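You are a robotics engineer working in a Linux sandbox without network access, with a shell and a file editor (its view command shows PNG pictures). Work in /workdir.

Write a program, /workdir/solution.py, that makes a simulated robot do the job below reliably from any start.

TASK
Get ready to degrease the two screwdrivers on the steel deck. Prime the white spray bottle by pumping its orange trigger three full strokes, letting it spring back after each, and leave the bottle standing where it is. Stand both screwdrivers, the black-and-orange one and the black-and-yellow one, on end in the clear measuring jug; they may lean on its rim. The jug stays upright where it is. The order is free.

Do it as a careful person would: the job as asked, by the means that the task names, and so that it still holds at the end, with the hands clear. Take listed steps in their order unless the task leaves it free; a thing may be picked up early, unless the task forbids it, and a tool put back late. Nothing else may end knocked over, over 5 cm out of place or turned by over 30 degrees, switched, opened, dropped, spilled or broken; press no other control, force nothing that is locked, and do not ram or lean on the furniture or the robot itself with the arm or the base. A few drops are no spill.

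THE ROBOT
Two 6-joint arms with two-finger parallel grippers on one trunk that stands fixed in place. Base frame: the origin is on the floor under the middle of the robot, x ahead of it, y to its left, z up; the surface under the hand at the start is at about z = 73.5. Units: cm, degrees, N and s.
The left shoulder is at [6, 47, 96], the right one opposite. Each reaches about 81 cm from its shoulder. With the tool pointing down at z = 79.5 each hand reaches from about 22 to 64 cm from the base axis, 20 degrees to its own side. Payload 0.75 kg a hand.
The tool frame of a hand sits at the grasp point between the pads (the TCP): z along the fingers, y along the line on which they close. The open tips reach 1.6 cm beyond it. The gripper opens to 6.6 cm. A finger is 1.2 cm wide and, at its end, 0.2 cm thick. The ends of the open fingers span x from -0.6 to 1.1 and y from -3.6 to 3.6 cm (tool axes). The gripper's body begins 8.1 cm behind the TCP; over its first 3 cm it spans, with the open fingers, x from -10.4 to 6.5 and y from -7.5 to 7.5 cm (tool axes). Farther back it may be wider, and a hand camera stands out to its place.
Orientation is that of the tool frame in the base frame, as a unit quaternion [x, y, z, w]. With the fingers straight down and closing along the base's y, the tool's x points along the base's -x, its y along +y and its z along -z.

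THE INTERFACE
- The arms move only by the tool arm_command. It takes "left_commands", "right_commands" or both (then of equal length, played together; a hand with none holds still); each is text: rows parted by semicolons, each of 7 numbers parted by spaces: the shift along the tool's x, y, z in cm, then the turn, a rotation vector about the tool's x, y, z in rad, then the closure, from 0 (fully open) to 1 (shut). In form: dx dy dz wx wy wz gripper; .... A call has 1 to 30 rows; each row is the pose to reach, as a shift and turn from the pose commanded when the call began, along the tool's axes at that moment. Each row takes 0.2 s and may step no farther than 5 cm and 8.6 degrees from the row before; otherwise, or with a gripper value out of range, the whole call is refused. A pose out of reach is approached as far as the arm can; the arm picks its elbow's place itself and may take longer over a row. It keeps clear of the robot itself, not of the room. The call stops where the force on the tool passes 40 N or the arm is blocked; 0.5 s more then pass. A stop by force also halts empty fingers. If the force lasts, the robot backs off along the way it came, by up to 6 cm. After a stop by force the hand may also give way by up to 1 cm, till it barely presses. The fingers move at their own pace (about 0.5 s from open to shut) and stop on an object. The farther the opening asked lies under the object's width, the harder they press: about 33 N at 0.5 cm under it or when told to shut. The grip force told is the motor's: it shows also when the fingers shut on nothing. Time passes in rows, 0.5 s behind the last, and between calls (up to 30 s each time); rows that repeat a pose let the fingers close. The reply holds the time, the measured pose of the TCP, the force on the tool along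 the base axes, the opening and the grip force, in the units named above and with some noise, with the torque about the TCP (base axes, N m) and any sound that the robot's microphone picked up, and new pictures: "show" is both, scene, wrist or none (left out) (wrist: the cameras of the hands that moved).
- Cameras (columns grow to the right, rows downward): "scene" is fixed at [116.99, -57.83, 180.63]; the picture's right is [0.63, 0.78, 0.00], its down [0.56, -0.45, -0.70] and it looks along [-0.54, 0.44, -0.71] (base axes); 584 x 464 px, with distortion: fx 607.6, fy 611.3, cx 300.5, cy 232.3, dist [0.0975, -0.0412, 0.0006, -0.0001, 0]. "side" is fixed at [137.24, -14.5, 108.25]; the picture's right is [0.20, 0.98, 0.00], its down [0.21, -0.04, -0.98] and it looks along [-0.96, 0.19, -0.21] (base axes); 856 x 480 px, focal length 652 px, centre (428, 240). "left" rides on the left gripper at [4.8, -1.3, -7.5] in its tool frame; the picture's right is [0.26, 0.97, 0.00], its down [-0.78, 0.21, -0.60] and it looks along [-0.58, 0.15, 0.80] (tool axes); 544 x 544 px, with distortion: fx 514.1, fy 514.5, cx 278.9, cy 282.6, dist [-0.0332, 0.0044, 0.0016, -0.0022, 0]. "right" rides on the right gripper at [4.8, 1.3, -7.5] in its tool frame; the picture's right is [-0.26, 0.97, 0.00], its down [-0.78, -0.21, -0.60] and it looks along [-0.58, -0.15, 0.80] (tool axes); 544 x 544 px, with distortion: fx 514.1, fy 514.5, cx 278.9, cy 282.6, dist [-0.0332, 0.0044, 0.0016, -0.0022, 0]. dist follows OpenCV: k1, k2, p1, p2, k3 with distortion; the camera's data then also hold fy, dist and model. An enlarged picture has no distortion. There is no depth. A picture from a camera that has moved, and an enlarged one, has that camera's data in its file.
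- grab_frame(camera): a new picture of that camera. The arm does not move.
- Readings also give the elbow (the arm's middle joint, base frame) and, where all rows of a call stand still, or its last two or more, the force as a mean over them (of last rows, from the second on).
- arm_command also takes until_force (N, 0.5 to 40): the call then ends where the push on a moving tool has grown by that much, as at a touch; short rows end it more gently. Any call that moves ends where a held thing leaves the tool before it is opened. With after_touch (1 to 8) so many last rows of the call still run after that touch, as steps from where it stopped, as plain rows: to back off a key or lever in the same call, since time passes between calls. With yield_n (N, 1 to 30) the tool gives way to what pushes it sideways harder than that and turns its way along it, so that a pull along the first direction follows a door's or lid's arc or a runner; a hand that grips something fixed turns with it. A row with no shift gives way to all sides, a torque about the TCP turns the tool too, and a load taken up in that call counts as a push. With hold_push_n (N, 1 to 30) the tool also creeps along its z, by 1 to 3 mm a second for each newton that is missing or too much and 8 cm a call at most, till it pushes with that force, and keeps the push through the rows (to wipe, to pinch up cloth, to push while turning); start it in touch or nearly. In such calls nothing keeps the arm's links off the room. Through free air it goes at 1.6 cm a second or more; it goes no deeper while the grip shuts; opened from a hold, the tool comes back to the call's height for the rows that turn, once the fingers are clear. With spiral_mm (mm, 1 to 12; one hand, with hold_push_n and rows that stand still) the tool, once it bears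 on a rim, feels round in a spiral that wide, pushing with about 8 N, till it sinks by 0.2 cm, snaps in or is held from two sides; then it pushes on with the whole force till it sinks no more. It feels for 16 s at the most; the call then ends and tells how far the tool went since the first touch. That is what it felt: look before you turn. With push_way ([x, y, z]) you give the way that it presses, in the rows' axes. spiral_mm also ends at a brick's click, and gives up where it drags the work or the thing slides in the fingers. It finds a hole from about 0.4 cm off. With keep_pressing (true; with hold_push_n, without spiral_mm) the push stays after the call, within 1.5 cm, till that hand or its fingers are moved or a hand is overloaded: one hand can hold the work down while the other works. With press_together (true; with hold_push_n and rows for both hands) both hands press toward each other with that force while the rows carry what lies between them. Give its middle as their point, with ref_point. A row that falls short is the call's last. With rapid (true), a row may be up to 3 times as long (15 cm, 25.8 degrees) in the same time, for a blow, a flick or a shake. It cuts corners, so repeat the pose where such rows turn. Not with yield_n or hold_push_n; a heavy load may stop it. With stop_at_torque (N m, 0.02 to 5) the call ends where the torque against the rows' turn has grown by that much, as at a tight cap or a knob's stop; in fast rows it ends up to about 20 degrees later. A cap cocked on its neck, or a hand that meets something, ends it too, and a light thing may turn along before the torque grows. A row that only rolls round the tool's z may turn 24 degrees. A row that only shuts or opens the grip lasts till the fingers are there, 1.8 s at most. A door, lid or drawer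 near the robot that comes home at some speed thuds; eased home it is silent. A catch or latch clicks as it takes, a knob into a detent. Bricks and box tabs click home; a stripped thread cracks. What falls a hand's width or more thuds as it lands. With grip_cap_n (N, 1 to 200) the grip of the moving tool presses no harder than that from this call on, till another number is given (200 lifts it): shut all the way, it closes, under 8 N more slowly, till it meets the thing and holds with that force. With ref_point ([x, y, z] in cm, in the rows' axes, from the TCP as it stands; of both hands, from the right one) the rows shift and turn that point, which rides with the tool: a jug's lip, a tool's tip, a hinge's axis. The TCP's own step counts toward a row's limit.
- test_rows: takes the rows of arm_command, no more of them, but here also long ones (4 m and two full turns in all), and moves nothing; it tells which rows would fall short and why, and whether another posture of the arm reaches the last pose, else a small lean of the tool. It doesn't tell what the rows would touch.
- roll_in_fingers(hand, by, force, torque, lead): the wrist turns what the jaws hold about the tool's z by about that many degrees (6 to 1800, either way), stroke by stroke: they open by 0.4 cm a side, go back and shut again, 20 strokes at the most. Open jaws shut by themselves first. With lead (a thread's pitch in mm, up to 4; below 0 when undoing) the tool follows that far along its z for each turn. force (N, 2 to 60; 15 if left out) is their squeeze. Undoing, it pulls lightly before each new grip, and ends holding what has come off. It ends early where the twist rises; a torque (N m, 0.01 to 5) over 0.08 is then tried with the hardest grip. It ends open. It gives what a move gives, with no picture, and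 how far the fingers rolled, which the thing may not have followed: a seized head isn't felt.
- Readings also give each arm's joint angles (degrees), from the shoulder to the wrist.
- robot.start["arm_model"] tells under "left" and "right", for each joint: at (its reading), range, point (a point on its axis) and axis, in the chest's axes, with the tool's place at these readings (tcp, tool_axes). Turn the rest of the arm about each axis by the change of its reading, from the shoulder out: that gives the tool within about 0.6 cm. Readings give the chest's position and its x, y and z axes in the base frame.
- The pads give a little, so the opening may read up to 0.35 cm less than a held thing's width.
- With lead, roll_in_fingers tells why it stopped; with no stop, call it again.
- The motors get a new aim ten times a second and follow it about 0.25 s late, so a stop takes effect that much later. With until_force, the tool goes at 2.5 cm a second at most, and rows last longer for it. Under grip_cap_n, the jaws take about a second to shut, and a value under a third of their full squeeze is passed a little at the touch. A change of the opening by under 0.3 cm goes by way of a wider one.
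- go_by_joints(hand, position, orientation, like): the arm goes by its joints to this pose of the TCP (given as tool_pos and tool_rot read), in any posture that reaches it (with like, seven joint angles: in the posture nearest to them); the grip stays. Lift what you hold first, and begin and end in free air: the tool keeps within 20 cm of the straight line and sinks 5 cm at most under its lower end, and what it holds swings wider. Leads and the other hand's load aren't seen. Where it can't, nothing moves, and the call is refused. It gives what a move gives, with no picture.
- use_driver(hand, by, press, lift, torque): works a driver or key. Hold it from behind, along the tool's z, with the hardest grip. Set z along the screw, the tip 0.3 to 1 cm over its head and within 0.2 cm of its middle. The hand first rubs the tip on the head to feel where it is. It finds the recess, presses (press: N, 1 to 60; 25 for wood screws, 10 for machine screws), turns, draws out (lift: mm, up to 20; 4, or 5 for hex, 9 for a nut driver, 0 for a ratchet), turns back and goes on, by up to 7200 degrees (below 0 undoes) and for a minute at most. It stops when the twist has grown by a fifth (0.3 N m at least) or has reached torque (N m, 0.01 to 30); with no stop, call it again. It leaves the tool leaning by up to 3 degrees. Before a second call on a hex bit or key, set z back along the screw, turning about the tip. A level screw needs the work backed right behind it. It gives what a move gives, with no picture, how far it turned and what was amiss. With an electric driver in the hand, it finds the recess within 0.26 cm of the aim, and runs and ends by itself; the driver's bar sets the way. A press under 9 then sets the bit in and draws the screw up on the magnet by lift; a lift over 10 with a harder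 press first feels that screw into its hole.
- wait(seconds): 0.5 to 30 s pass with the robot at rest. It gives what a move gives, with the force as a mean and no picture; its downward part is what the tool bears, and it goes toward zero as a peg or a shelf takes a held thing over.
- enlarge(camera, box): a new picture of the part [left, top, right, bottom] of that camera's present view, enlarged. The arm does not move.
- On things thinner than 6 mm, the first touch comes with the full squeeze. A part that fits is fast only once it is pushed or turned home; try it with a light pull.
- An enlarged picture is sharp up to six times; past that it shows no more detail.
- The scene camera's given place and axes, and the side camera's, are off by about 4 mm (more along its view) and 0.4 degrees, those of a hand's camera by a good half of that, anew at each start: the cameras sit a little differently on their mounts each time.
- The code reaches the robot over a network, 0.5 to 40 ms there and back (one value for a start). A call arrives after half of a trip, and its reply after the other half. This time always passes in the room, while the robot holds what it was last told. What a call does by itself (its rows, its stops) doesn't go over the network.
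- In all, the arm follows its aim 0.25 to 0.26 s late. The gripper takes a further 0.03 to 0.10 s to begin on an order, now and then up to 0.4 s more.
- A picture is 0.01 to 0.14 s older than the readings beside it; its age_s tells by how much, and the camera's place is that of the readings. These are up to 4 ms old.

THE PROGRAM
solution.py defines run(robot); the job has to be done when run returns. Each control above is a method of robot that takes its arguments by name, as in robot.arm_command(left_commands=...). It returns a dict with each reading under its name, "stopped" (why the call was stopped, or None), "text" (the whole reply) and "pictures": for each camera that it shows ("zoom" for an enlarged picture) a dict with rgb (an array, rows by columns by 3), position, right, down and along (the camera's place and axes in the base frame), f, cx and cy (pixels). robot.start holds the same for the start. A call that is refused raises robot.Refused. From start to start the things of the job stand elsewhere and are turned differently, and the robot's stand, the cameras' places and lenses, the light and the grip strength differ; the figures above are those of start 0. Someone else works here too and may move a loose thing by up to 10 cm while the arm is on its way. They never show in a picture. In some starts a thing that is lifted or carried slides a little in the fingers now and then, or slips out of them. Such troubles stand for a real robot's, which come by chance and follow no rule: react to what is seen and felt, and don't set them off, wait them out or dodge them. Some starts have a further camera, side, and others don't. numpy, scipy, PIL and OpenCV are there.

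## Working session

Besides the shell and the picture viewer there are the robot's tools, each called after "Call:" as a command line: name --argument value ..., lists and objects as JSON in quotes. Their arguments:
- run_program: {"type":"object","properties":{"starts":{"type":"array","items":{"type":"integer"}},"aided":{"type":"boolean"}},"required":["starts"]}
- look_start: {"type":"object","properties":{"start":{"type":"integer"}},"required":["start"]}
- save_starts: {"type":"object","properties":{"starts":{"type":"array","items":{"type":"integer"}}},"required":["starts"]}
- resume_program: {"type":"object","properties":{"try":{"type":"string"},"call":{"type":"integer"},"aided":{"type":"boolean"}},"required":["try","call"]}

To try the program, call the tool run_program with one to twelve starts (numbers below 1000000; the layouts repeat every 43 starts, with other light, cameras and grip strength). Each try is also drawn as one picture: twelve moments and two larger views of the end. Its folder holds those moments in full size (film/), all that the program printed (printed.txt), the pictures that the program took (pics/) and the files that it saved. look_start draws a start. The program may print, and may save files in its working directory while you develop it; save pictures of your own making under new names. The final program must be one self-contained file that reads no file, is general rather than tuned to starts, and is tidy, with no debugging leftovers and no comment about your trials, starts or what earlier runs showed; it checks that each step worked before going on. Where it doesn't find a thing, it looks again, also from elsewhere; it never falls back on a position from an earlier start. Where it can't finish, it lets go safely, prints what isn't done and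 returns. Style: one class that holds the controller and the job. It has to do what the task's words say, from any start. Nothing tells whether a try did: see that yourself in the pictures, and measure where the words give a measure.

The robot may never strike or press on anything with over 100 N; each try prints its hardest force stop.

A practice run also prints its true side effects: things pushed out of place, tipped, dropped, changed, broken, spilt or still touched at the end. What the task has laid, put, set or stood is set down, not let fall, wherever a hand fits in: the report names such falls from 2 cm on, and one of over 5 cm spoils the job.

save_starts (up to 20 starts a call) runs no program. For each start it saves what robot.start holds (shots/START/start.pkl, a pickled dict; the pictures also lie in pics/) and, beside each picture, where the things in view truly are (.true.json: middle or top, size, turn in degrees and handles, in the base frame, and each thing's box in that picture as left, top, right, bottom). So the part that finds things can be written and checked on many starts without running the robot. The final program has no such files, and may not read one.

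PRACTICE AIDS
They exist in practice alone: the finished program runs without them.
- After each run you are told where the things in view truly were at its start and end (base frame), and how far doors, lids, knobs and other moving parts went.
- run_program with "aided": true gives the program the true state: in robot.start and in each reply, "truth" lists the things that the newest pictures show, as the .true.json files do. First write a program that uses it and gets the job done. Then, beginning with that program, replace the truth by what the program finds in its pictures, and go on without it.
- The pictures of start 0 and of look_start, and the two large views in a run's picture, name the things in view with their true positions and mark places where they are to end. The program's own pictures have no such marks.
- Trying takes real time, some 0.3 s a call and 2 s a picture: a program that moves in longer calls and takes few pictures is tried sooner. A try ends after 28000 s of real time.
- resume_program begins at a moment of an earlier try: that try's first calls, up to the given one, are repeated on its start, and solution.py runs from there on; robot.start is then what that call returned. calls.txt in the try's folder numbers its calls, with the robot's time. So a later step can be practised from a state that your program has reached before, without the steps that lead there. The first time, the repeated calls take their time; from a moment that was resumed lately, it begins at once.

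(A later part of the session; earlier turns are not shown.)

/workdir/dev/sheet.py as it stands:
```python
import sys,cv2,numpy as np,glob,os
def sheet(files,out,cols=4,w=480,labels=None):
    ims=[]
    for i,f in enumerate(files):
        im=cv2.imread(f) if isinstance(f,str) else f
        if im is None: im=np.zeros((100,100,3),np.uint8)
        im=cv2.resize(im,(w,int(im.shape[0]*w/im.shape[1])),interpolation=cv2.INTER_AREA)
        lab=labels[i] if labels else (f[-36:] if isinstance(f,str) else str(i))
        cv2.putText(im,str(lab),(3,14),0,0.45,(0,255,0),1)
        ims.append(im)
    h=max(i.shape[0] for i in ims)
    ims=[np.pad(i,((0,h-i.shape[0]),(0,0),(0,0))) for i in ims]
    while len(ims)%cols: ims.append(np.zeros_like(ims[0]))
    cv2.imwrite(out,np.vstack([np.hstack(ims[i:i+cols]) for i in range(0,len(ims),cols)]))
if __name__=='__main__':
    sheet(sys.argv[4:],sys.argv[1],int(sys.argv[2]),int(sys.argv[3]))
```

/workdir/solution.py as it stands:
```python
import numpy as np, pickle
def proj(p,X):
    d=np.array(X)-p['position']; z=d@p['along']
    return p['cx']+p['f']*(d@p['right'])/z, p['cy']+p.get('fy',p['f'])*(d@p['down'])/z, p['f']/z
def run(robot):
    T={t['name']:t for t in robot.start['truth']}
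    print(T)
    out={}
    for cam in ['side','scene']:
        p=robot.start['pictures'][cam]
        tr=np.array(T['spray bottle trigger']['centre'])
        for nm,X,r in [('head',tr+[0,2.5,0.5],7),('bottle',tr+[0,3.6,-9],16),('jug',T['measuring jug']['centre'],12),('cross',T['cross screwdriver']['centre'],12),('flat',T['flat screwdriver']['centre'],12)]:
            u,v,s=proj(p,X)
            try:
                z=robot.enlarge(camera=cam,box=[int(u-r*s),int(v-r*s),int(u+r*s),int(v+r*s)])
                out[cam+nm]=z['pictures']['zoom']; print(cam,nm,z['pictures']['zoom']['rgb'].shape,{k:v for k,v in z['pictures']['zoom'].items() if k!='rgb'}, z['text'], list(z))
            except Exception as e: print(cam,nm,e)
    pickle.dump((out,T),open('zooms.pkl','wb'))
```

View /workdir/v/s1.png

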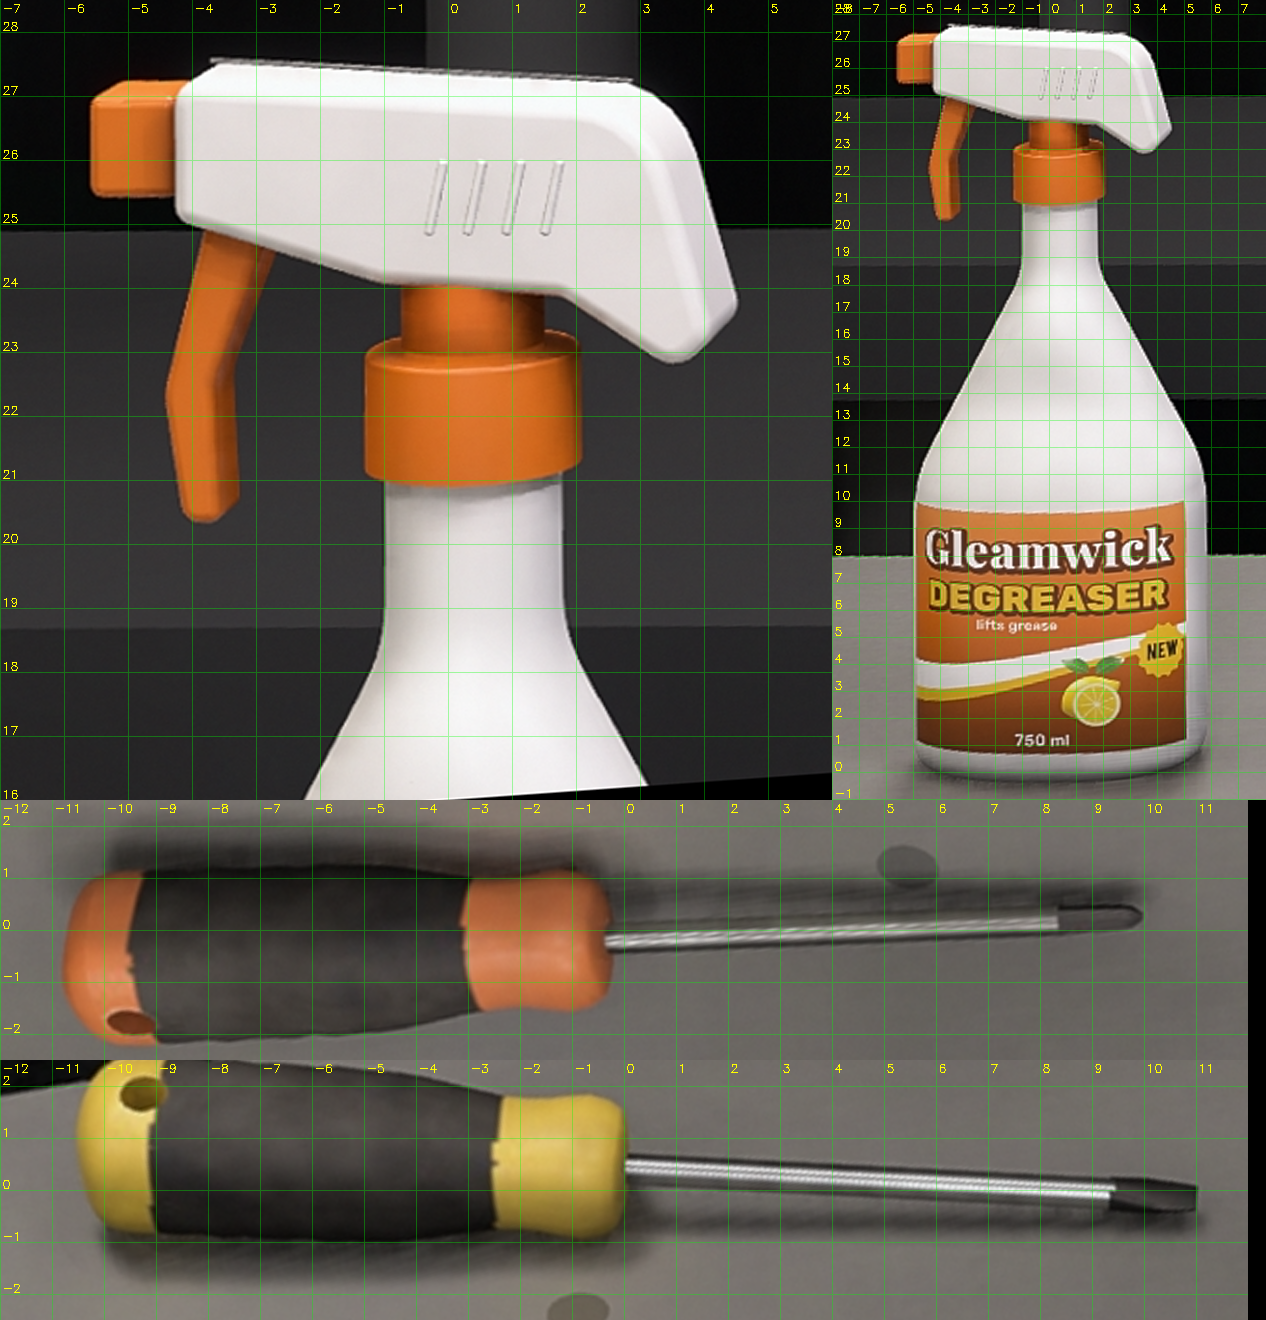

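```bash
cd /workdir; python3 - <<'E'
import sys; sys.path.insert(0,'dev')
from sheet import *
ims=[]
for s in [22,28,27,7,17,31]:
    im=cv2.imread(f'shots/{s}/pics/000_side.png'); ims.append((255*(im/255)**0.55).astype(np.uint8))
sheet(ims,'v/s1.png',2,856,[22,28,27,7,17,31])
E
```

```text
(no output)
```

View /workdir/v/s1.png

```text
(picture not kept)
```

```bash
cd /workdir; python3 - <<'E'
import pickle,numpy as np,os
from scipy.spatial.transform import Rotation as R
np.set_printoptions(precision=3,suppress=True,linewidth=200)
for s in [0,17]:
  d=pickle.load(open(f'shots/{s}/start.pkl','rb'))
  for h in ['left','right']:
    m=d['arm_model'][h]; P=np.array(m['point']); A=np.array(m['axis']); q=np.radians(m['at'])
    # unwind to zero, from the wrist in
    P=P.copy();A=A.copy(); tcp=np.array(m['tcp']); ax=np.array(m['tool_axes'])
    for i in range(6,-1,-1):
        if i==2: continue
        r=R.from_rotvec(-q[i]*A[i]/np.linalg.norm(A[i]))
        for j in range(i+1,7):
            P[j]=P[i]+r.apply(P[j]-P[i]); A[j]=r.apply(A[j])
        tcp=P[i]+r.apply(tcp-P[i]); ax=r.apply(ax)
    print(s,h); print(np.hstack([P,A])); print(tcp,ax.ravel())
E
```

```text
0 left
[[ 6.    47.    -4.81   0.     0.    -1.   ]
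 [ 6.    47.    -0.    -0.     1.     0.   ]
 [ 6.    47.    -0.     0.     0.     0.   ]
 [11.956 47.003 29.998 -0.     1.    -0.   ]
 [11.951 46.999 49.993 -0.    -0.    -1.   ]
 [11.953 47.001 59.993 -0.     1.     0.   ]
 [11.949 46.995 70.47  -0.     0.    -1.   ]]
[11.943 46.995 79.965] [ 1.    -0.001  0.001  0.001  1.    -0.    -0.001 -0.     1.   ]
0 right
[[  6.    -47.     -4.8     0.      0.      1.   ]
 [  6.    -47.      0.      0.      1.      0.   ]
 [  6.    -47.      0.      0.      0.      0.   ]
 [ 11.953 -47.001  29.997   0.      1.     -0.   ]
 [ 11.943 -47.004  49.998  -0.      0.      1.   ]
 [ 11.945 -47.     59.992   0.      1.     -0.   ]
 [ 11.942 -46.994  70.472  -0.      0.      1.   ]]
[ 11.93  -46.993  79.973] [ 1.     0.001  0.001 -0.001  1.    -0.    -0.001  0.     1.   ]
17 left
[[ 6.    47.    -4.8    0.     0.    -1.   ]
 [ 6.    47.     0.     0.     1.     0.   ]
 [ 6.    47.     0.     0.     0.     0.   ]
 [11.955 47.006 30.002  0.     1.     0.   ]
 [11.961 47.005 50.003 -0.     0.    -1.   ]
 [11.964 47.001 60.008 -0.     1.    -0.   ]
 [11.967 46.998 70.479  0.    -0.    -1.   ]]
[11.961 47.    79.98 ] [ 1.    -0.001  0.001  0.001  1.    -0.    -0.001  0.     1.   ]
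17 right
[[  6.    -47.     -4.81    0.      0.      1.   ]
 [  6.    -47.     -0.      0.      1.      0.   ]
 [  6.    -47.     -0.      0.      0.      0.   ]
 [ 11.96  -47.003  29.995   0.      1.      0.   ]
 [ 11.951 -47.005  49.99    0.     -0.      1.   ]
 [ 11.951 -47.001  59.99    0.      1.      0.   ]
 [ 11.949 -47.002  70.47   -0.     -0.      1.   ]]
[ 11.936 -46.998  79.971] [ 1.     0.001  0.001 -0.001  1.     0.    -0.001 -0.     1.   ]
```

```bash
cd /workdir; cat > dev/xbase.py <<'E'
import numpy as np, pickle, cv2
from scipy.spatial.transform import Rotation as Rot
np.set_printoptions(precision=2,suppress=True,linewidth=200)
SIGN={'left':np.array([-1,1,1,-1,1,-1.]),'right':np.ones(6)}
SH={'left':np.array([6,47,96.]),'right':np.array([6,-47,96.])}
def Rz(a): c,s=np.cos(a),np.sin(a); return np.array([[c,-s,0],[s,c,0],[0,0,1]])
def Ry(a): c,s=np.cos(a),np.sin(a); return np.array([[c,0,s],[0,1,0],[-s,0,c]])
def Rx(a): c,s=np.cos(a),np.sin(a); return np.array([[1,0,0],[0,c,-s],[0,s,c]])
def fk(h,q):
    A=Rz(q[0])@Ry(q[1]); e=SH[h]+A@[5.955,0,30]; B=A@Ry(q[2]); w=e+B@[0,0,30]
    R=B@Rz(q[3])@Ry(q[4])@Rz(q[5]); return w+R[:,2]*19.98,R
def ik(h,p,R):
    w=p-R[:,2]*19.98-SH[h]; a1=np.arctan2(w[1],w[0]); r=np.hypot(w[0],w[1]); d=np.linalg.norm(w)
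    L1=np.hypot(5.955,30); o=np.arctan2(5.955,30); c=(d*d-L1*L1-900)/(60*L1)
    if abs(c)>1: return None
    b=np.arccos(c); a2=np.arctan2(r,w[2])-np.arctan2(30*np.sin(b),L1+30*c)-o; a3=b+o
    M=(Rz(a1)@Ry(a2+a3)).T@R
    return np.array([a1,a2,a3,np.arctan2(M[1,2],M[0,2]),np.arccos(M[2,2]),np.arctan2(M[2,1],-M[2,0])])
class X:
    def __init__(s,robot):
        s.r=robot; s.last=robot.start; s.log=[]; s.g={'left':0.,'right':0.}
        s.cmd={h:s.pose(h) for h in SH}; s.T={t['name']:t for t in robot.start.get('truth',[])}
    def pose(s,h): return np.array(s.last[h+'_tool_pos']),Rot.from_quat(s.last[h+'_tool_rot']).as_matrix()
    def q(s,h): return np.radians(np.delete(s.last[h+'_joint angles'],2))*SIGN[h]
    def rec(s,tag,r):
        s.log.append((tag,r,dict(s.cmd)))
        for t in r.get('truth',[]): s.T[t['name']]=t
    def play(s,h,poses,show='none',tag='',grips=None,**kw):
        for i in range(0,len(poses),30):
            p0,R0=s.cmd[h]; rows=[]
            for j,(p,R) in enumerate(poses[i:i+30]):
                g=s.g[h] if grips is None else grips[i+j]
                rows.append(' '.join('%.4f'%v for v in [*(R0.T@(p-p0)),*Rot.from_matrix(R0.T@R).as_rotvec(),g]))
            s.g[h]=g
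            r=s.r.arm_command(**{h+'_commands':';'.join(rows)},show=show if i+30>=len(poses) else 'none',**kw)
            s.last={**s.last,**r}; s.cmd[h]=poses[i:i+30][-1]
            if r['stopped']: print('STOP',r['stopped']); s.cmd[h]=s.pose(h); break
        p,R=s.pose(h); pc,Rc=s.cmd[h]
        print(tag,'t',r['time_s'],'pos',p,'lag',p-pc,np.degrees(Rot.from_matrix(R@Rc.T).as_rotvec()),'q',np.degrees(s.q(h)).round(0),'open',r[h+'_opening'],r[h+'_gripper_force'],'F',r[h+'_wrist_force'])
        s.rec(tag,r); return r
    def line(s,h,p,R=None,step=2.5,hold=1,**kw):
        p0,R0=s.cmd[h]; R=R0 if R is None else R; p=np.array(p,float); w=Rot.from_matrix(R0.T@R).as_rotvec()
        n=max(1,int(np.ceil(max(np.linalg.norm(p-p0)/step,np.linalg.norm(w)/0.1))))
        return s.play(h,[(p0+(p-p0)*t,R0@Rot.from_rotvec(w*t).as_matrix()) for t in list(np.arange(1,n+1)/n)+[1]*hold],**kw)
    def joint(s,h,p,R,**kw):
        q0=ik(h,*s.cmd[h]); q1=ik(h,np.array(p,float),R); print('  to q',np.degrees(q1))
        n=2
        while True:
            P=[fk(h,q0+(q1-q0)*t) for t in np.arange(n+1)/n]
            if all(np.linalg.norm(a[0]-b[0])<4 and Rot.from_matrix(a[1].T@b[1]).magnitude()<0.13 for a,b in zip(P,P[1:])): break
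            n+=1
        return s.play(h,P[1:]+P[-1:],**kw)
    def grip(s,h,g,n=5,**kw): return s.play(h,[s.cmd[h]]*n,grips=[g]*n,**kw)
    def zoom(s,cam,X,r,tag=''):
        p=s.r.start['pictures'][cam]; d=np.array(X)-p['position']; z=d@p['along']; k=p['f']/z
        u,v=p['cx']+k*(d@p['right']),p['cy']+k*(d@p['down'])
        H,W=p['rgb'].shape[:2]
        z=s.r.enlarge(camera=cam,box=[max(0,int(u-r*k)),max(0,int(v-r*k)),min(W,int(u+r*k)),min(H,int(v+r*k))]); s.rec(tag+cam,z); return z['pictures']['zoom']
    def save(s): pickle.dump(s.log,open('log.pkl','wb'))
E
cat dev/xbase.py > solution.py; cat >> solution.py <<'E'
def run(robot):
    x=X(robot); h='left'
    try:
        tr=np.array(x.T['spray bottle trigger']['centre']); B=np.array([tr[0],tr[1]+3.6,73.5])
        p,R=x.cmd[h]
        x.line(h,[p[0]-3,45,106],tag='away')
        H=Ry(np.pi/2)
        G=B+[0,-1.5,21]
        x.joint(h,G+[-14,0,0],H,show='wrist',tag='far')
        x.zoom('side',x.pose(h)[0]+[-5,0,0],14)
        x.line(h,G+[-8,0,0],show='wrist',tag='8')
        x.line(h,G+[-4,0,0],show='wrist',tag='4')
        x.zoom('side',G,8); x.zoom('scene',G,10)
        for d in ([0,.3,0],[0,.3,0],[0,.3,0],[0,-.3,0],[0,-.3,0],[0,-.3,0],[0,0,.3],[0,0,.3],[0,0,.3],[0,0,-.3],[0,0,-.3],[0,0,-.3]):
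            x.line(h,x.cmd[h][0]+d,tag=str(d))
        x.line(h,G+[-14,0,0],tag='back')
        x.grip(h,1,show='wrist',tag='shut'); x.grip(h,.5,show='wrist',tag='half'); x.grip(h,.25,tag='.25');x.grip(h,0,tag='open')
        x.joint(h,G+[-14,0,0],H@Rz(np.pi),show='wrist',tag='farflip')
        x.line(h,G+[-8,0,0],show='wrist',tag='8')
        r=x.line(h,G+[-4,0,0],show='wrist',tag='4'); print(r['text'])
        x.zoom('side',G,8); x.zoom('scene',G,10)
    finally: x.save()
E
```

```text
(no output)
```

Call:
run_program --starts '[12]' --aided true

```text
start 12: the program ran to its end; ended at 40 s after 29 calls; force stops 0; side effects: none; picture: runs/004_start12/film.png
truly, at the start (base frame, cm): spray bottle trigger middle [51.5, 12.1, 96.0], turned to -0.0 degrees (shut 0.0, open 20.0); cross screwdriver middle [52.2, -44.7, 75.0], turned 91.0 degrees; flat screwdriver middle [36.5, -26.8, 75.0], turned -73.0 degrees; tape measure middle [41.5, -49.1, 76.8], turned 90.0 degrees; measuring jug middle [55.9, -7.9, 80.7], turned -141.0 degrees
truly, at the end (base frame, cm): spray bottle trigger middle [51.5, 12.1, 96.0], turned to -0.0 degrees (shut 0.0, open 20.0); cross screwdriver middle [52.2, -44.7, 75.0], turned 91.0 degrees; flat screwdriver middle [36.5, -26.8, 75.0], turned -73.0 degrees; spray bottle middle [51.5, 15.7, 87.0], turned 90.0 degrees; measuring jug middle [55.9, -7.9, 80.7], turned -141.0 degrees; tape measure middle [41.5, -49.1, 76.8], turned 90.0 degrees; block battery middle [82.7, 14.0, 74.4], turned 114.0 degrees; block battery middle [83.9, 11.5, 74.4], turned 115.0 degrees; block battery middle [84.5, 23.1, 74.4], turned 35.0 degrees; block battery middle [84.9, 8.8, 74.4], turned 113.0 degrees; block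 battery middle [82.1, -0.2, 74.4], turned 93.0 degrees; block battery middle [82.2, -3.0, 74.4], turned 93.0 degrees; block battery middle [86.2, 6.4, 74.4], turned 114.0 degrees; block battery middle [85.0, 30.4, 74.4], turned 72.0 degrees
truly, parts that move: spray bottle trigger turns from 0 (shut) to 20 (open) degrees: -0 at the start, -0 to -0 on the way, -0 at the end
3] t 20.2 pos [47.67 14.57 94.36] lag [ 0.17  0.37 -0.74] [1.86 0.   0.24] q [ -56.   32.  111.  118.   71. -146.] open 6.61 0.1 F [-4.9, 6.2, 0.4]
[0, 0, -0.3] t 21.2 pos [47.68 14.56 94.38] lag [ 0.18  0.36 -0.42] [ 1.38 -0.16  0.24] q [ -56.   32.  111.  118.   71. -146.] open 6.61 0.0 F [-3.4, 6.0, 4.4]
[0, 0, -0.3] t 22.1 pos [47.68 14.54 94.28] lag [ 0.18  0.34 -0.22] [ 1.22 -0.16  0.24] q [ -56.   32.  111.  118.   71. -147.] open 6.61 0.0 F [-4.2, 8.6, 5.8]
back t 23.6 pos [37.89 14.25 93.08] lag [ 0.39  0.05 -1.42] [2.59 0.   0.16] q [ -70.   30.  121.  107.   80. -149.] open 6.61 0.0 F [5.5, -10.9, -10.0]
shut t 26.0 pos [37.83 14.3  93.11] lag [ 0.33  0.1  -1.39] [2.27 0.   0.16] q [ -70.   30.  121.  107.   80. -149.] open 0.02 23.7 F [5.0, -8.0, -9.4]
half t 27.7 pos [37.82 14.32 93.15] lag [ 0.32  0.12 -1.35] [ 2.27 -0.08  0.16] q [ -70.   30.  121.  107.   80. -149.] open 3.3 0.1 F [3.5, -6.4, -8.5]
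.25 t 29.5 pos [37.79 14.33 93.2 ] lag [ 0.29  0.13 -1.3 ] [ 2.27 -0.16  0.32] q [ -70.   30.  121.  107.   80. -149.] open 4.89 0.1 F [3.8, -5.6, -7.2]
open t 31.2 pos [37.78 14.33 93.23] lag [ 0.28  0.13 -1.27] [ 2.27 -0.16  0.16] q [ -70.   29.  121.  107.   80. -149.] open 6.61 0.0 F [3.0, -10.1, -10.7]
  to q [-70.65  27.08 121.13 106.62  79.95  30.32]
farflip t 37.0 pos [37.69 14.44 93.27] lag [ 0.19  0.24 -1.23] [1.94 0.   0.32] q [-70.  29. 121. 107.  81.  30.] open 6.61 0.1 F [2.4, -6.8, -10.1]
8 t 38.3 pos [43.48 14.52 94.46] lag [-0.02  0.32 -0.04] [ 0.73 -0.32  0.24] q [-62.  30. 116. 114.  75.  32.] open 6.61 0.1 F [-6.7, 9.8, 4.9]
4 t 39.5 pos [47.46 14.45 94.39] lag [-0.04  0.25 -0.11] [ 0.81 -0.16  0.32] q [-57.  32. 111. 118.  71.  33.] open 6.61 0.0 F [-7.9, 9.7, 4.4]
time_s: 39.5
left_tool_pos: [47.46, 14.45, 94.39]
left_tool_rot: [0.706, -0.003, 0.708, -0.007]
left_wrist_force: [-7.9, 9.7, 4.4]
left_ft_torque: [-0.09, -0.32, 0.35]
left_opening: 6.61
left_gripper_force: 0.0
left_joint angles: [56.7, 32.1, 0.0, 110.8, -117.6, 71.0, -33.1]
left_elbow: [17.95, 29.36, 118.4]
right_tool_pos: [37.43, -26.7, 100.91]
right_tool_rot: [0.001, 1.0, -0.002, -0.004]
right_wrist_force: [-0.3, 0.6, -0.3]
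right_ft_torque: [0.01, -0.01, -0.05]
right_opening: 6.58
right_gripper_force: 0.1
right_joint angles: [32.8, 3.9, 0.0, 95.1, 0.1, 81.6, 32.8]
right_elbow: [12.56, -42.84, 125.59]
left joints allow a turn about the tool's z of: [140.0, -200.0]
chest position: [-0.01, 0.0, 96.01]
chest axes: [[1.0, 0.0, 0.0], [0.0, 1.0, 0.0], [0.0, 0.0, 1.0]]
```

```bash
cd /workdir; head -22 runs/004_start12/printed.txt; python3 - <<'E'
import sys,glob; sys.path.insert(0,'dev')
from sheet import *
fs=sorted(glob.glob('runs/004_start12/pics/*.png'))[4:]
sheet([(255*(cv2.imread(f)/255)**0.6).astype(np.uint8) for f in fs],'v/s1.png',5,380,[f[-14:] for f in fs])
E
```

```text
away t 2.4 pos [ 35.9   45.23 105.32] lag [ 0.11  0.23 -0.68] [ 0.57  0.69 -0.02] q [ -3.  -9. 102.  -0.  90.  -3.] open 6.61 0.0 F [5.1, 1.3, -6.7]
  to q [ -70.65   27.08  121.13  106.62   79.95 -149.68]
far t 8.2 pos [37.81 14.34 94.91] lag [0.31 0.14 0.41] [ 0.41 -0.65  0.41] q [ -70.   27.  121.  107.   80. -149.] open 6.61 0.0 F [1.4, -2.7, 4.8]
8 t 9.6 pos [43.44 14.4  94.53] lag [-0.06  0.2   0.03] [ 0.89 -0.65  0.24] q [ -62.   30.  116.  114.   75. -148.] open 6.61 0.1 F [-6.9, 10.1, 4.8]
4 t 10.7 pos [47.27 14.45 94.48] lag [-0.23  0.25 -0.02] [ 0.97 -0.49  0.16] q [ -57.   32.  111.  118.   71. -147.] open 6.61 0.0 F [-8.1, 9.2, 4.0]
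[0, 0.3, 0] t 11.8 pos [47.53 14.65 94.55] lag [0.03 0.15 0.05] [ 1.05 -0.65  0.24] q [ -56.   32.  111.  118.   71. -147.] open 6.61 0.1 F [-3.1, 1.6, 3.1]
[0, 0.3, 0] t 12.7 pos [47.58 14.78 94.43] lag [ 0.08 -0.02 -0.07] [ 1.05 -0.65  0.08] q [ -56.   32.  111.  118.   71. -147.] open 6.61 0.0 F [1.7, -5.4, 1.7]
[0, 0.3, 0] t 13.6 pos [47.58 15.12 94.16] lag [ 0.08  0.02 -0.34] [ 1.22 -0.49  0.24] q [ -56.   32.  112.  119.   71. -148.] open 6.61 0.0 F [1.0, -4.0, 0.0]
[0, -0.3, 0] t 14.6 pos [47.58 15.13 94.15] lag [ 0.08  0.33 -0.35] [ 1.22 -0.49  0.08] q [ -56.   32.  112.  119.   71. -148.] open 6.61 0.0 F [-2.8, 5.2, 1.7]
[0, -0.3, 0] t 15.5 pos [47.58 14.96 94.31] lag [ 0.08  0.46 -0.19] [ 1.22 -0.49  0.24] q [ -56.   32.  112.  118.   71. -147.] open 6.61 0.0 F [-5.7, 10.3, 3.9]
[0, -0.3, 0] t 16.5 pos [47.62 14.7  94.47] lag [ 0.12  0.5  -0.03] [ 0.97 -0.65  0.32] q [ -56.   32.  111.  118.   71. -147.] open 6.61 0.1 F [-6.0, 10.4, 5.5]
[0, 0, 0.3] t 17.4 pos [47.63 14.62 94.47] lag [ 0.13  0.42 -0.33] [ 1.3  -0.49  0.32] q [ -56.   32.  111.  118.   71. -147.] open 6.61 0.1 F [-6.0, 9.1, 3.0]
[0, 0, 0.3] t 18.3 pos [47.64 14.59 94.4 ] lag [ 0.14  0.39 -0.7 ] [ 1.62 -0.32  0.32] q [ -56.   32.  111.  118.   71. -146.] open 6.61 0.0 F [-2.4, 3.7, 0.5]
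[0, 0, 0.3] t 19.3 pos [47.67 14.59 94.34] lag [ 0.17  0.39 -1.06] [1.94 0.   0.16] q [ -56.   32.  111.  118.   71. -146.] open 6.61 0.1 F [-1.2, 2.2, -4.5]
[0, 0, -0.3] t 20.2 pos [47.67 14.57 94.36] lag [ 0.17  0.37 -0.74] [1.86 0.   0.24] q [ -56.   32.  111.  118.   71. -146.] open 6.61 0.1 F [-4.9, 6.2, 0.4]
[0, 0, -0.3] t 21.2 pos [47.68 14.56 94.38] lag [ 0.18  0.36 -0.42] [ 1.38 -0.16  0.24] q [ -56.   32.  111.  118.   71. -146.] open 6.61 0.0 F [-3.4, 6.0, 4.4]
[0, 0, -0.3] t 22.1 pos [47.68 14.54 94.28] lag [ 0.18  0.34 -0.22] [ 1.22 -0.16  0.24] q [ -56.   32.  111.  118.   71. -147.] open 6.61 0.0 F [-4.2, 8.6, 5.8]
back t 23.6 pos [37.89 14.25 93.08] lag [ 0.39  0.05 -1.42] [2.59 0.   0.16] q [ -70.   30.  121.  107.   80. -149.] open 6.61 0.0 F [5.5, -10.9, -10.0]
shut t 26.0 pos [37.83 14.3  93.11] lag [ 0.33  0.1  -1.39] [2.27 0.   0.16] q [ -70.   30.  121.  107.   80. -149.] open 0.02 23.7 F [5.0, -8.0, -9.4]
half t 27.7 pos [37.82 14.32 93.15] lag [ 0.32  0.12 -1.35] [ 2.27 -0.08  0.16] q [ -70.   30.  121.  107.   80. -149.] open 3.3 0.1 F [3.5, -6.4, -8.5]
.25 t 29.5 pos [37.79 14.33 93.2 ] lag [ 0.29  0.13 -1.3 ] [ 2.27 -0.16  0.32] q [ -70.   30.  121.  107.   80. -149.] open 4.89 0.1 F [3.8, -5.6, -7.2]
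open t 31.2 pos [37.78 14.33 93.23] lag [ 0.28  0.13 -1.27] [ 2.27 -0.16  0.16] q [ -70.   29.  121.  107.   80. -149.] open 6.61 0.0 F [3.0, -10.1, -10.7]
```

View /workdir/v/s1.png

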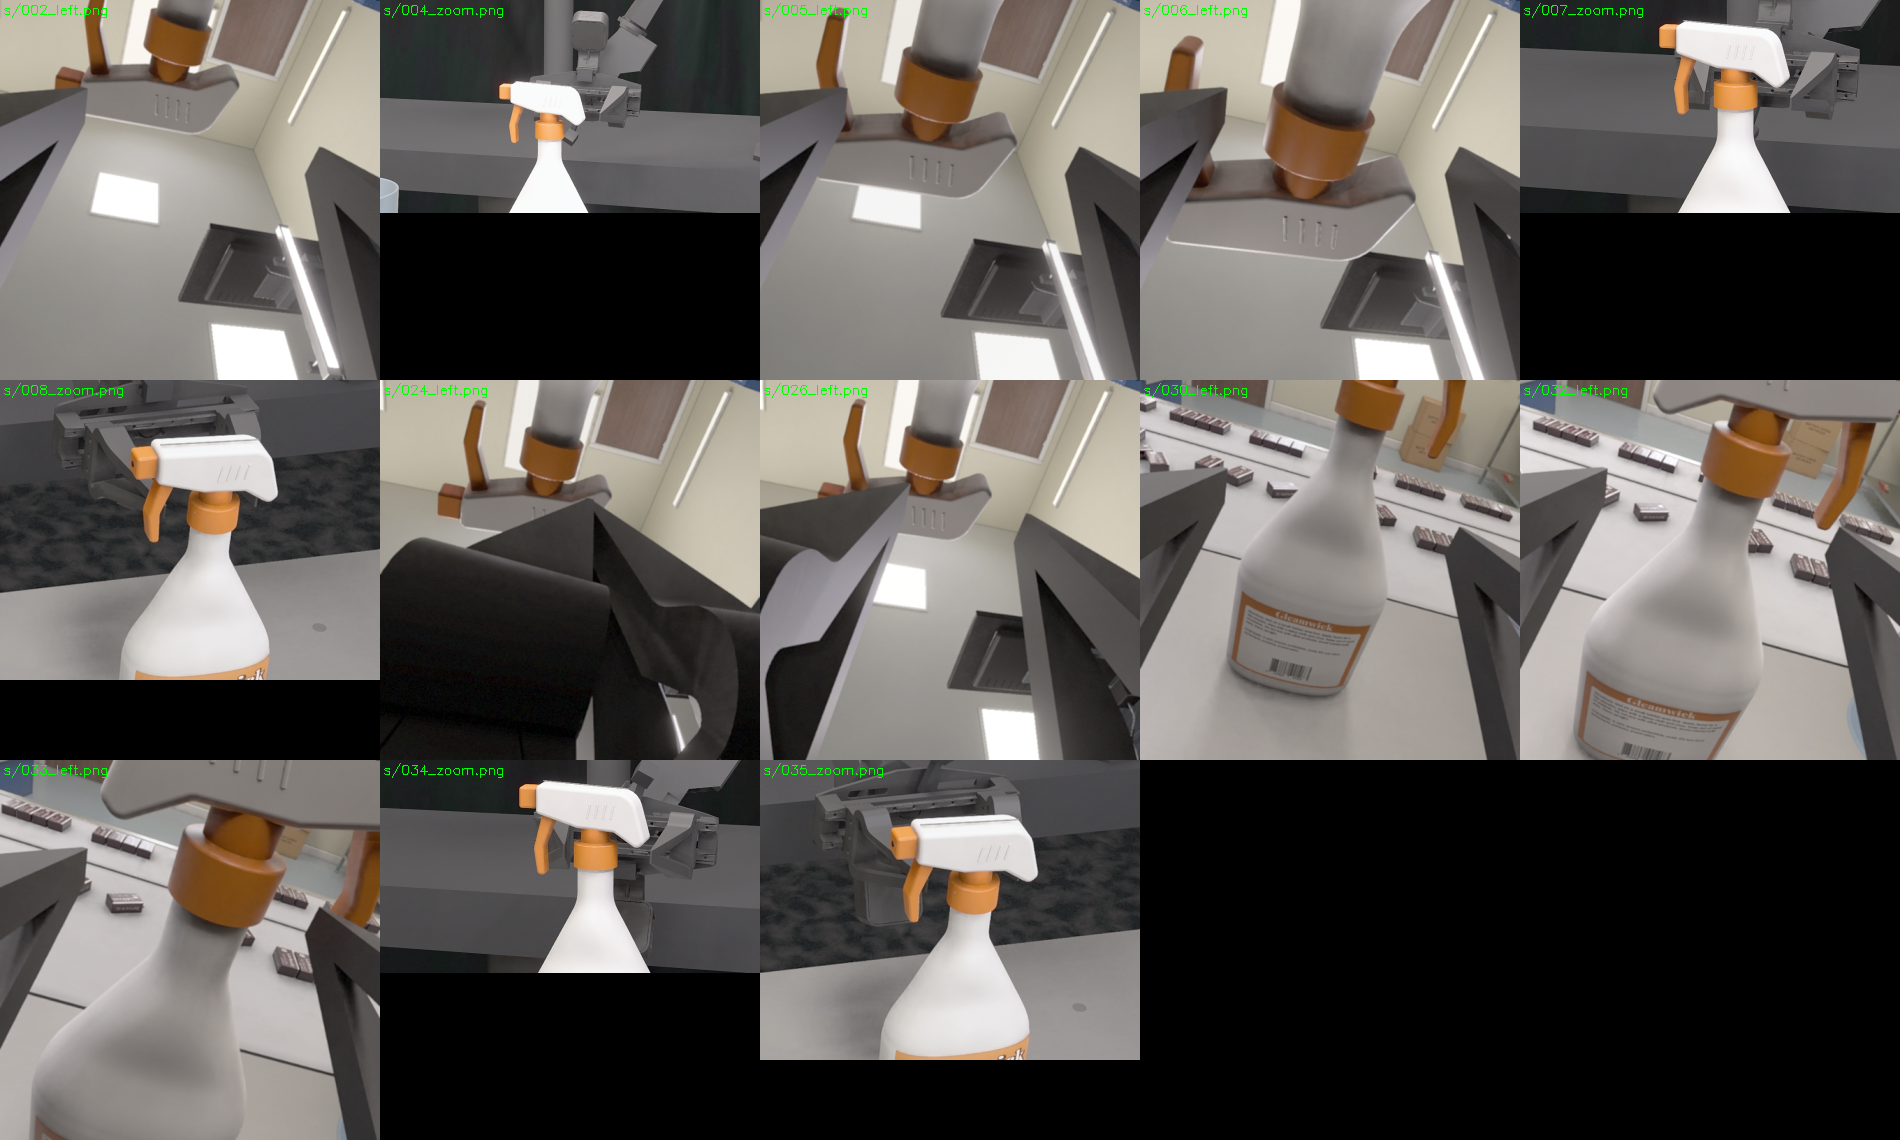

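```bash
cd /workdir; python3 - <<'E'
import sys; sys.path.insert(0,'dev')
from xbase import *
L=pickle.load(open('runs/004_start12/log.pkl','rb'))
h='left'; prev=None
for tag,r,cmd in L:
    if h+'_tool_pos' not in r: continue
    q=np.degrees(ik(h,np.array(r[h+'_tool_pos']),Rot.from_quat(r[h+'_tool_rot']).as_matrix())); c=np.degrees(ik(h,*cmd[h]))
    if prev is not None: print(f'{tag:14s}','dc',c-prev[1],'dq',q-prev[0],'lag',q-c)
    prev=q,c
from sheet import *
ims=[];labs=[]
for s in [0,1,2,3,4,5,7,8,9,10]:
    d=pickle.load(open(f'shots/{s}/start.pkl','rb')); h='left'
    p=d['pictures'][h]; im=(255*(p['rgb'][...,::-1]/255)**0.6).astype(np.uint8)
    M=Rot.from_quat(d[h+'_tool_rot']).as_matrix()
    print(s,M.T@(p['position']-d[h+'_tool_pos']),d[h+'_opening'])
    t=np.hstack([im[100:260,50:170],im[180:340,400:520]]); t=cv2.resize(t,None,fx=1.5,fy=1.5)
    cv2.line(t,(90,0),(90,240),(0,255,0),1);cv2.line(t,(270,0),(270,240),(0,255,0),1);cv2.line(t,(0,60),(360,60),(0,255,0),1)
    ims.append(t);labs.append(s)
sheet(ims,'v/s1.png',5,360,labs)
E
```

```text
far            dc [ -67.5    37.26   19.78  107.65  -10.89 -146.53] dq [ -67.1    36.37   18.95  107.45   -9.91 -145.89] lag [ 0.48 -0.2  -0.23  0.33  0.4   0.75]
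8              dc [ 8.76  2.61 -5.69  7.04 -5.57  1.26] dq [ 8.28  2.98 -5.17  6.97 -5.11  0.93] lag [0.01 0.17 0.29 0.26 0.86 0.42]
4              dc [ 5.16  2.31 -4.98  3.82 -3.9   1.14] dq [ 5.03  2.1  -4.58  3.78 -3.9   1.08] lag [-0.12 -0.04  0.7   0.22  0.86  0.35]
[0, 0.3, 0]    dc [ 0.24 -0.29  0.62  0.32  0.02 -0.38] dq [ 0.46 -0.02  0.    0.43 -0.07 -0.05] lag [0.09 0.22 0.08 0.33 0.77 0.69]
[0, 0.3, 0]    dc [ 0.25 -0.29  0.62  0.32  0.02 -0.38] dq [ 0.21  0.04  0.3   0.44 -0.04 -0.43] lag [ 0.06  0.55 -0.24  0.44  0.71  0.65]
[0, 0.3, 0]    dc [ 0.25 -0.28  0.61  0.33  0.02 -0.38] dq [ 0.23  0.06  0.55  0.16  0.12 -0.4 ] lag [ 0.05  0.9  -0.3   0.28  0.8   0.63]
[0, -0.3, 0]   dc [-0.25  0.28 -0.61 -0.33 -0.02  0.38] dq [ 0.06 -0.05  0.13  0.22 -0.07 -0.14] lag [0.35 0.56 0.45 0.83 0.76 0.1 ]
[0, -0.3, 0]   dc [-0.25  0.29 -0.62 -0.32 -0.02  0.38] dq [-0.19 -0.03 -0.44 -0.46 -0.05  0.54] lag [0.41 0.24 0.62 0.69 0.73 0.27]
[0, -0.3, 0]   dc [-0.24  0.29 -0.62 -0.32 -0.02  0.38] dq [-0.19  0.14 -0.63 -0.3   0.04  0.27] lag [0.46 0.09 0.61 0.71 0.8  0.15]
[0, 0, 0.3]    dc [ 0.   -0.45  0.03 -0.13 -0.2   0.4 ] dq [-0.05 -0.   -0.17 -0.19 -0.19  0.53] lag [0.41 0.54 0.41 0.66 0.81 0.28]
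[0, 0, 0.3]    dc [ 0.   -0.45  0.02 -0.14 -0.2   0.4 ] dq [-0.01  0.06 -0.08 -0.11 -0.14  0.38] lag [0.4  1.04 0.32 0.68 0.86 0.25]
[0, 0, 0.3]    dc [ 0.   -0.44  0.01 -0.14 -0.2   0.41] dq [ 0.08 -0.11  0.08  0.02 -0.42  0.35] lag [0.48 1.37 0.38 0.84 0.64 0.2 ]
[0, 0, -0.3]   dc [ 0.    0.44 -0.01  0.14  0.2  -0.41] dq [-0.04  0.02 -0.1  -0.13  0.03  0.03] lag [0.44 0.95 0.3  0.57 0.47 0.63]
[0, 0, -0.3]   dc [ 0.    0.45 -0.02  0.14  0.2  -0.4 ] dq [ 0.    0.07 -0.04  0.11  0.15 -0.55] lag [0.44 0.57 0.28 0.54 0.42 0.49]
[0, 0, -0.3]   dc [ 0.    0.45 -0.03  0.13  0.2  -0.4 ] dq [-0.02  0.17 -0.05  0.02  0.06 -0.27] lag [0.43 0.29 0.25 0.43 0.29 0.62]
back           dc [-13.92  -4.92  10.67 -10.86   9.48  -2.41] dq [-13.74  -2.64   9.89 -10.56   9.57  -2.49] lag [ 0.6   2.57 -0.53  0.73  0.39  0.54]
shut           dc [0. 0. 0. 0. 0. 0.] dq [-0.06 -0.12  0.16 -0.05  0.04 -0.36] lag [ 0.54  2.45 -0.36  0.68  0.43  0.19]
half           dc [0. 0. 0. 0. 0. 0.] dq [-0.   -0.04  0.05  0.04  0.08 -0.02] lag [ 0.53  2.41 -0.31  0.72  0.5   0.17]
.25            dc [0. 0. 0. 0. 0. 0.] dq [-0.07 -0.   -0.07 -0.18  0.16  0.1 ] lag [ 0.46  2.4  -0.38  0.54  0.67  0.27]
open           dc [0. 0. 0. 0. 0. 0.] dq [ 0.02 -0.11  0.14  0.16 -0.08 -0.05] lag [ 0.48  2.3  -0.25  0.7   0.59  0.22]
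farflip        dc [  0.  -0.   0.   0.   0. 180.] dq [ -0.11  -0.24   0.2   -0.33  -0.02 179.77] lag [ 0.37  2.05 -0.04  0.37  0.56 -0.01]
8              dc [ 8.76  2.61 -5.69  7.04 -5.57  1.26] dq [ 8.54  0.56 -5.15  6.89 -5.61  1.5 ] lag [0.15 0.01 0.5  0.22 0.53 0.22]
4              dc [ 5.16  2.31 -4.98  3.82 -3.9   1.14] dq [ 5.08  2.4  -5.16  3.59 -3.96  1.39] lag [ 0.06  0.1   0.32 -0.01  0.47  0.46]
0 [ 4.79 -1.16 -7.55] 6.61
1 [ 4.73 -1.22 -7.55] 6.65
2 [ 4.77 -1.19 -7.56] 6.59
3 [ 4.83 -1.34 -7.53] 6.62
4 [ 4.83 -1.33 -7.55] 6.59
5 [ 4.85 -1.21 -7.54] 6.61
7 [ 4.75 -1.33 -7.54] 6.61
8 [ 4.67 -1.23 -7.58] 6.6
9 [ 4.76 -1.3  -7.53] 6.61
10 [ 4.84 -1.29 -7.53] 6.61
```

View /workdir/v/s1.png

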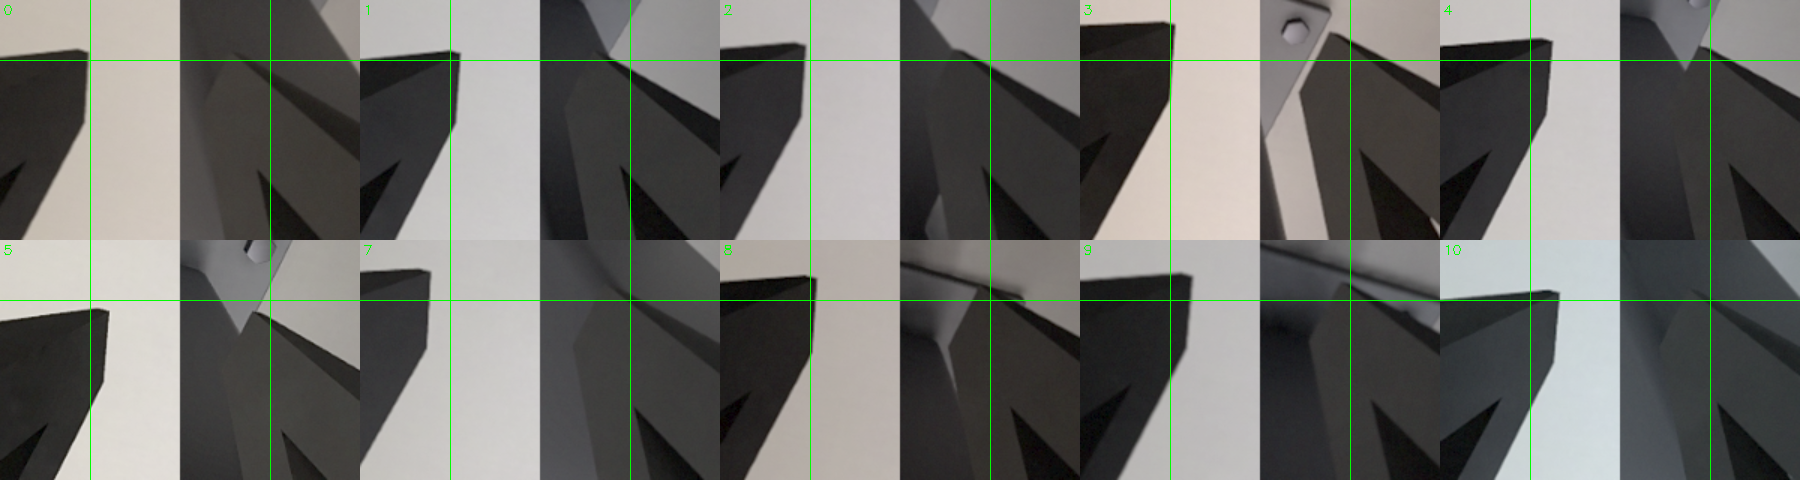

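```bash
cd /workdir; cat dev/xbase.py > solution.py; cat >> solution.py <<'E'
def down(yaw): return Rz(yaw)@Ry(np.pi)
def run(robot):
    x=X(robot); h='right'
    try:
        c=robot.start['pictures']['side']['position']
        P=np.array([42,-30,105.]); v=c-P; a=np.arctan2(v[1],v[0])
        x.joint(h,P,down(a),tag='front'); x.zoom('side',P+[0,0,14],20,'g')
        x.joint(h,P,down(a+np.pi/2),tag='sidev'); x.zoom('side',P+[0,0,14],20,'g'); x.zoom('side',P+[0,0,5],9,'g')
        x.grip(h,1,tag='shut'); x.joint(h,P,down(a),tag='front'); x.zoom('side',P+[0,0,5],9,'g')
        x.grip(h,0,tag='open'); x.zoom('side',P+[0,0,5],9,'g')
        for n in ['cross','flat']:
            t=x.T[n+' screwdriver']; hd=np.array(t['handles'][0]); yaw=np.radians(t['yaw'])
            if n=='cross': x.line(h,x.cmd[h][0]+[0,-15,0])
            for tilt in [0,0.5]:
                R=down(yaw)@Ry(-tilt)
                x.joint(h,hd-R[:,2]*18,R,show='wrist',tag=n+'18')
                x.line(h,hd-R[:,2]*10,show='wrist',tag=n+'10')
                x.line(h,hd-R[:,2]*5.5,show='wrist',tag=n+'5')
                x.line(h,hd-R[:,2]*18)
            x.line(h,x.cmd[h][0]+[0,0,10])
        x.joint(h,[40,-35,95],down(0),show='wrist',tag='f0')
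        for g in [.25,.5,.75,1,0]: x.grip(h,g,show='wrist',tag='f')
        J=np.array(x.T['measuring jug']['centre']); J[2]=80
        for yaw,tilt in [(0.8,0.3),(0.8,0.6),(0.3,0.6)]:
            R=down(yaw)@Ry(-tilt)
            x.joint(h,J-R[:,2]*27+R[:,0]*14,R,show='wrist',tag='jug')
    finally: x.save()
E
```

```text
(no output)
```

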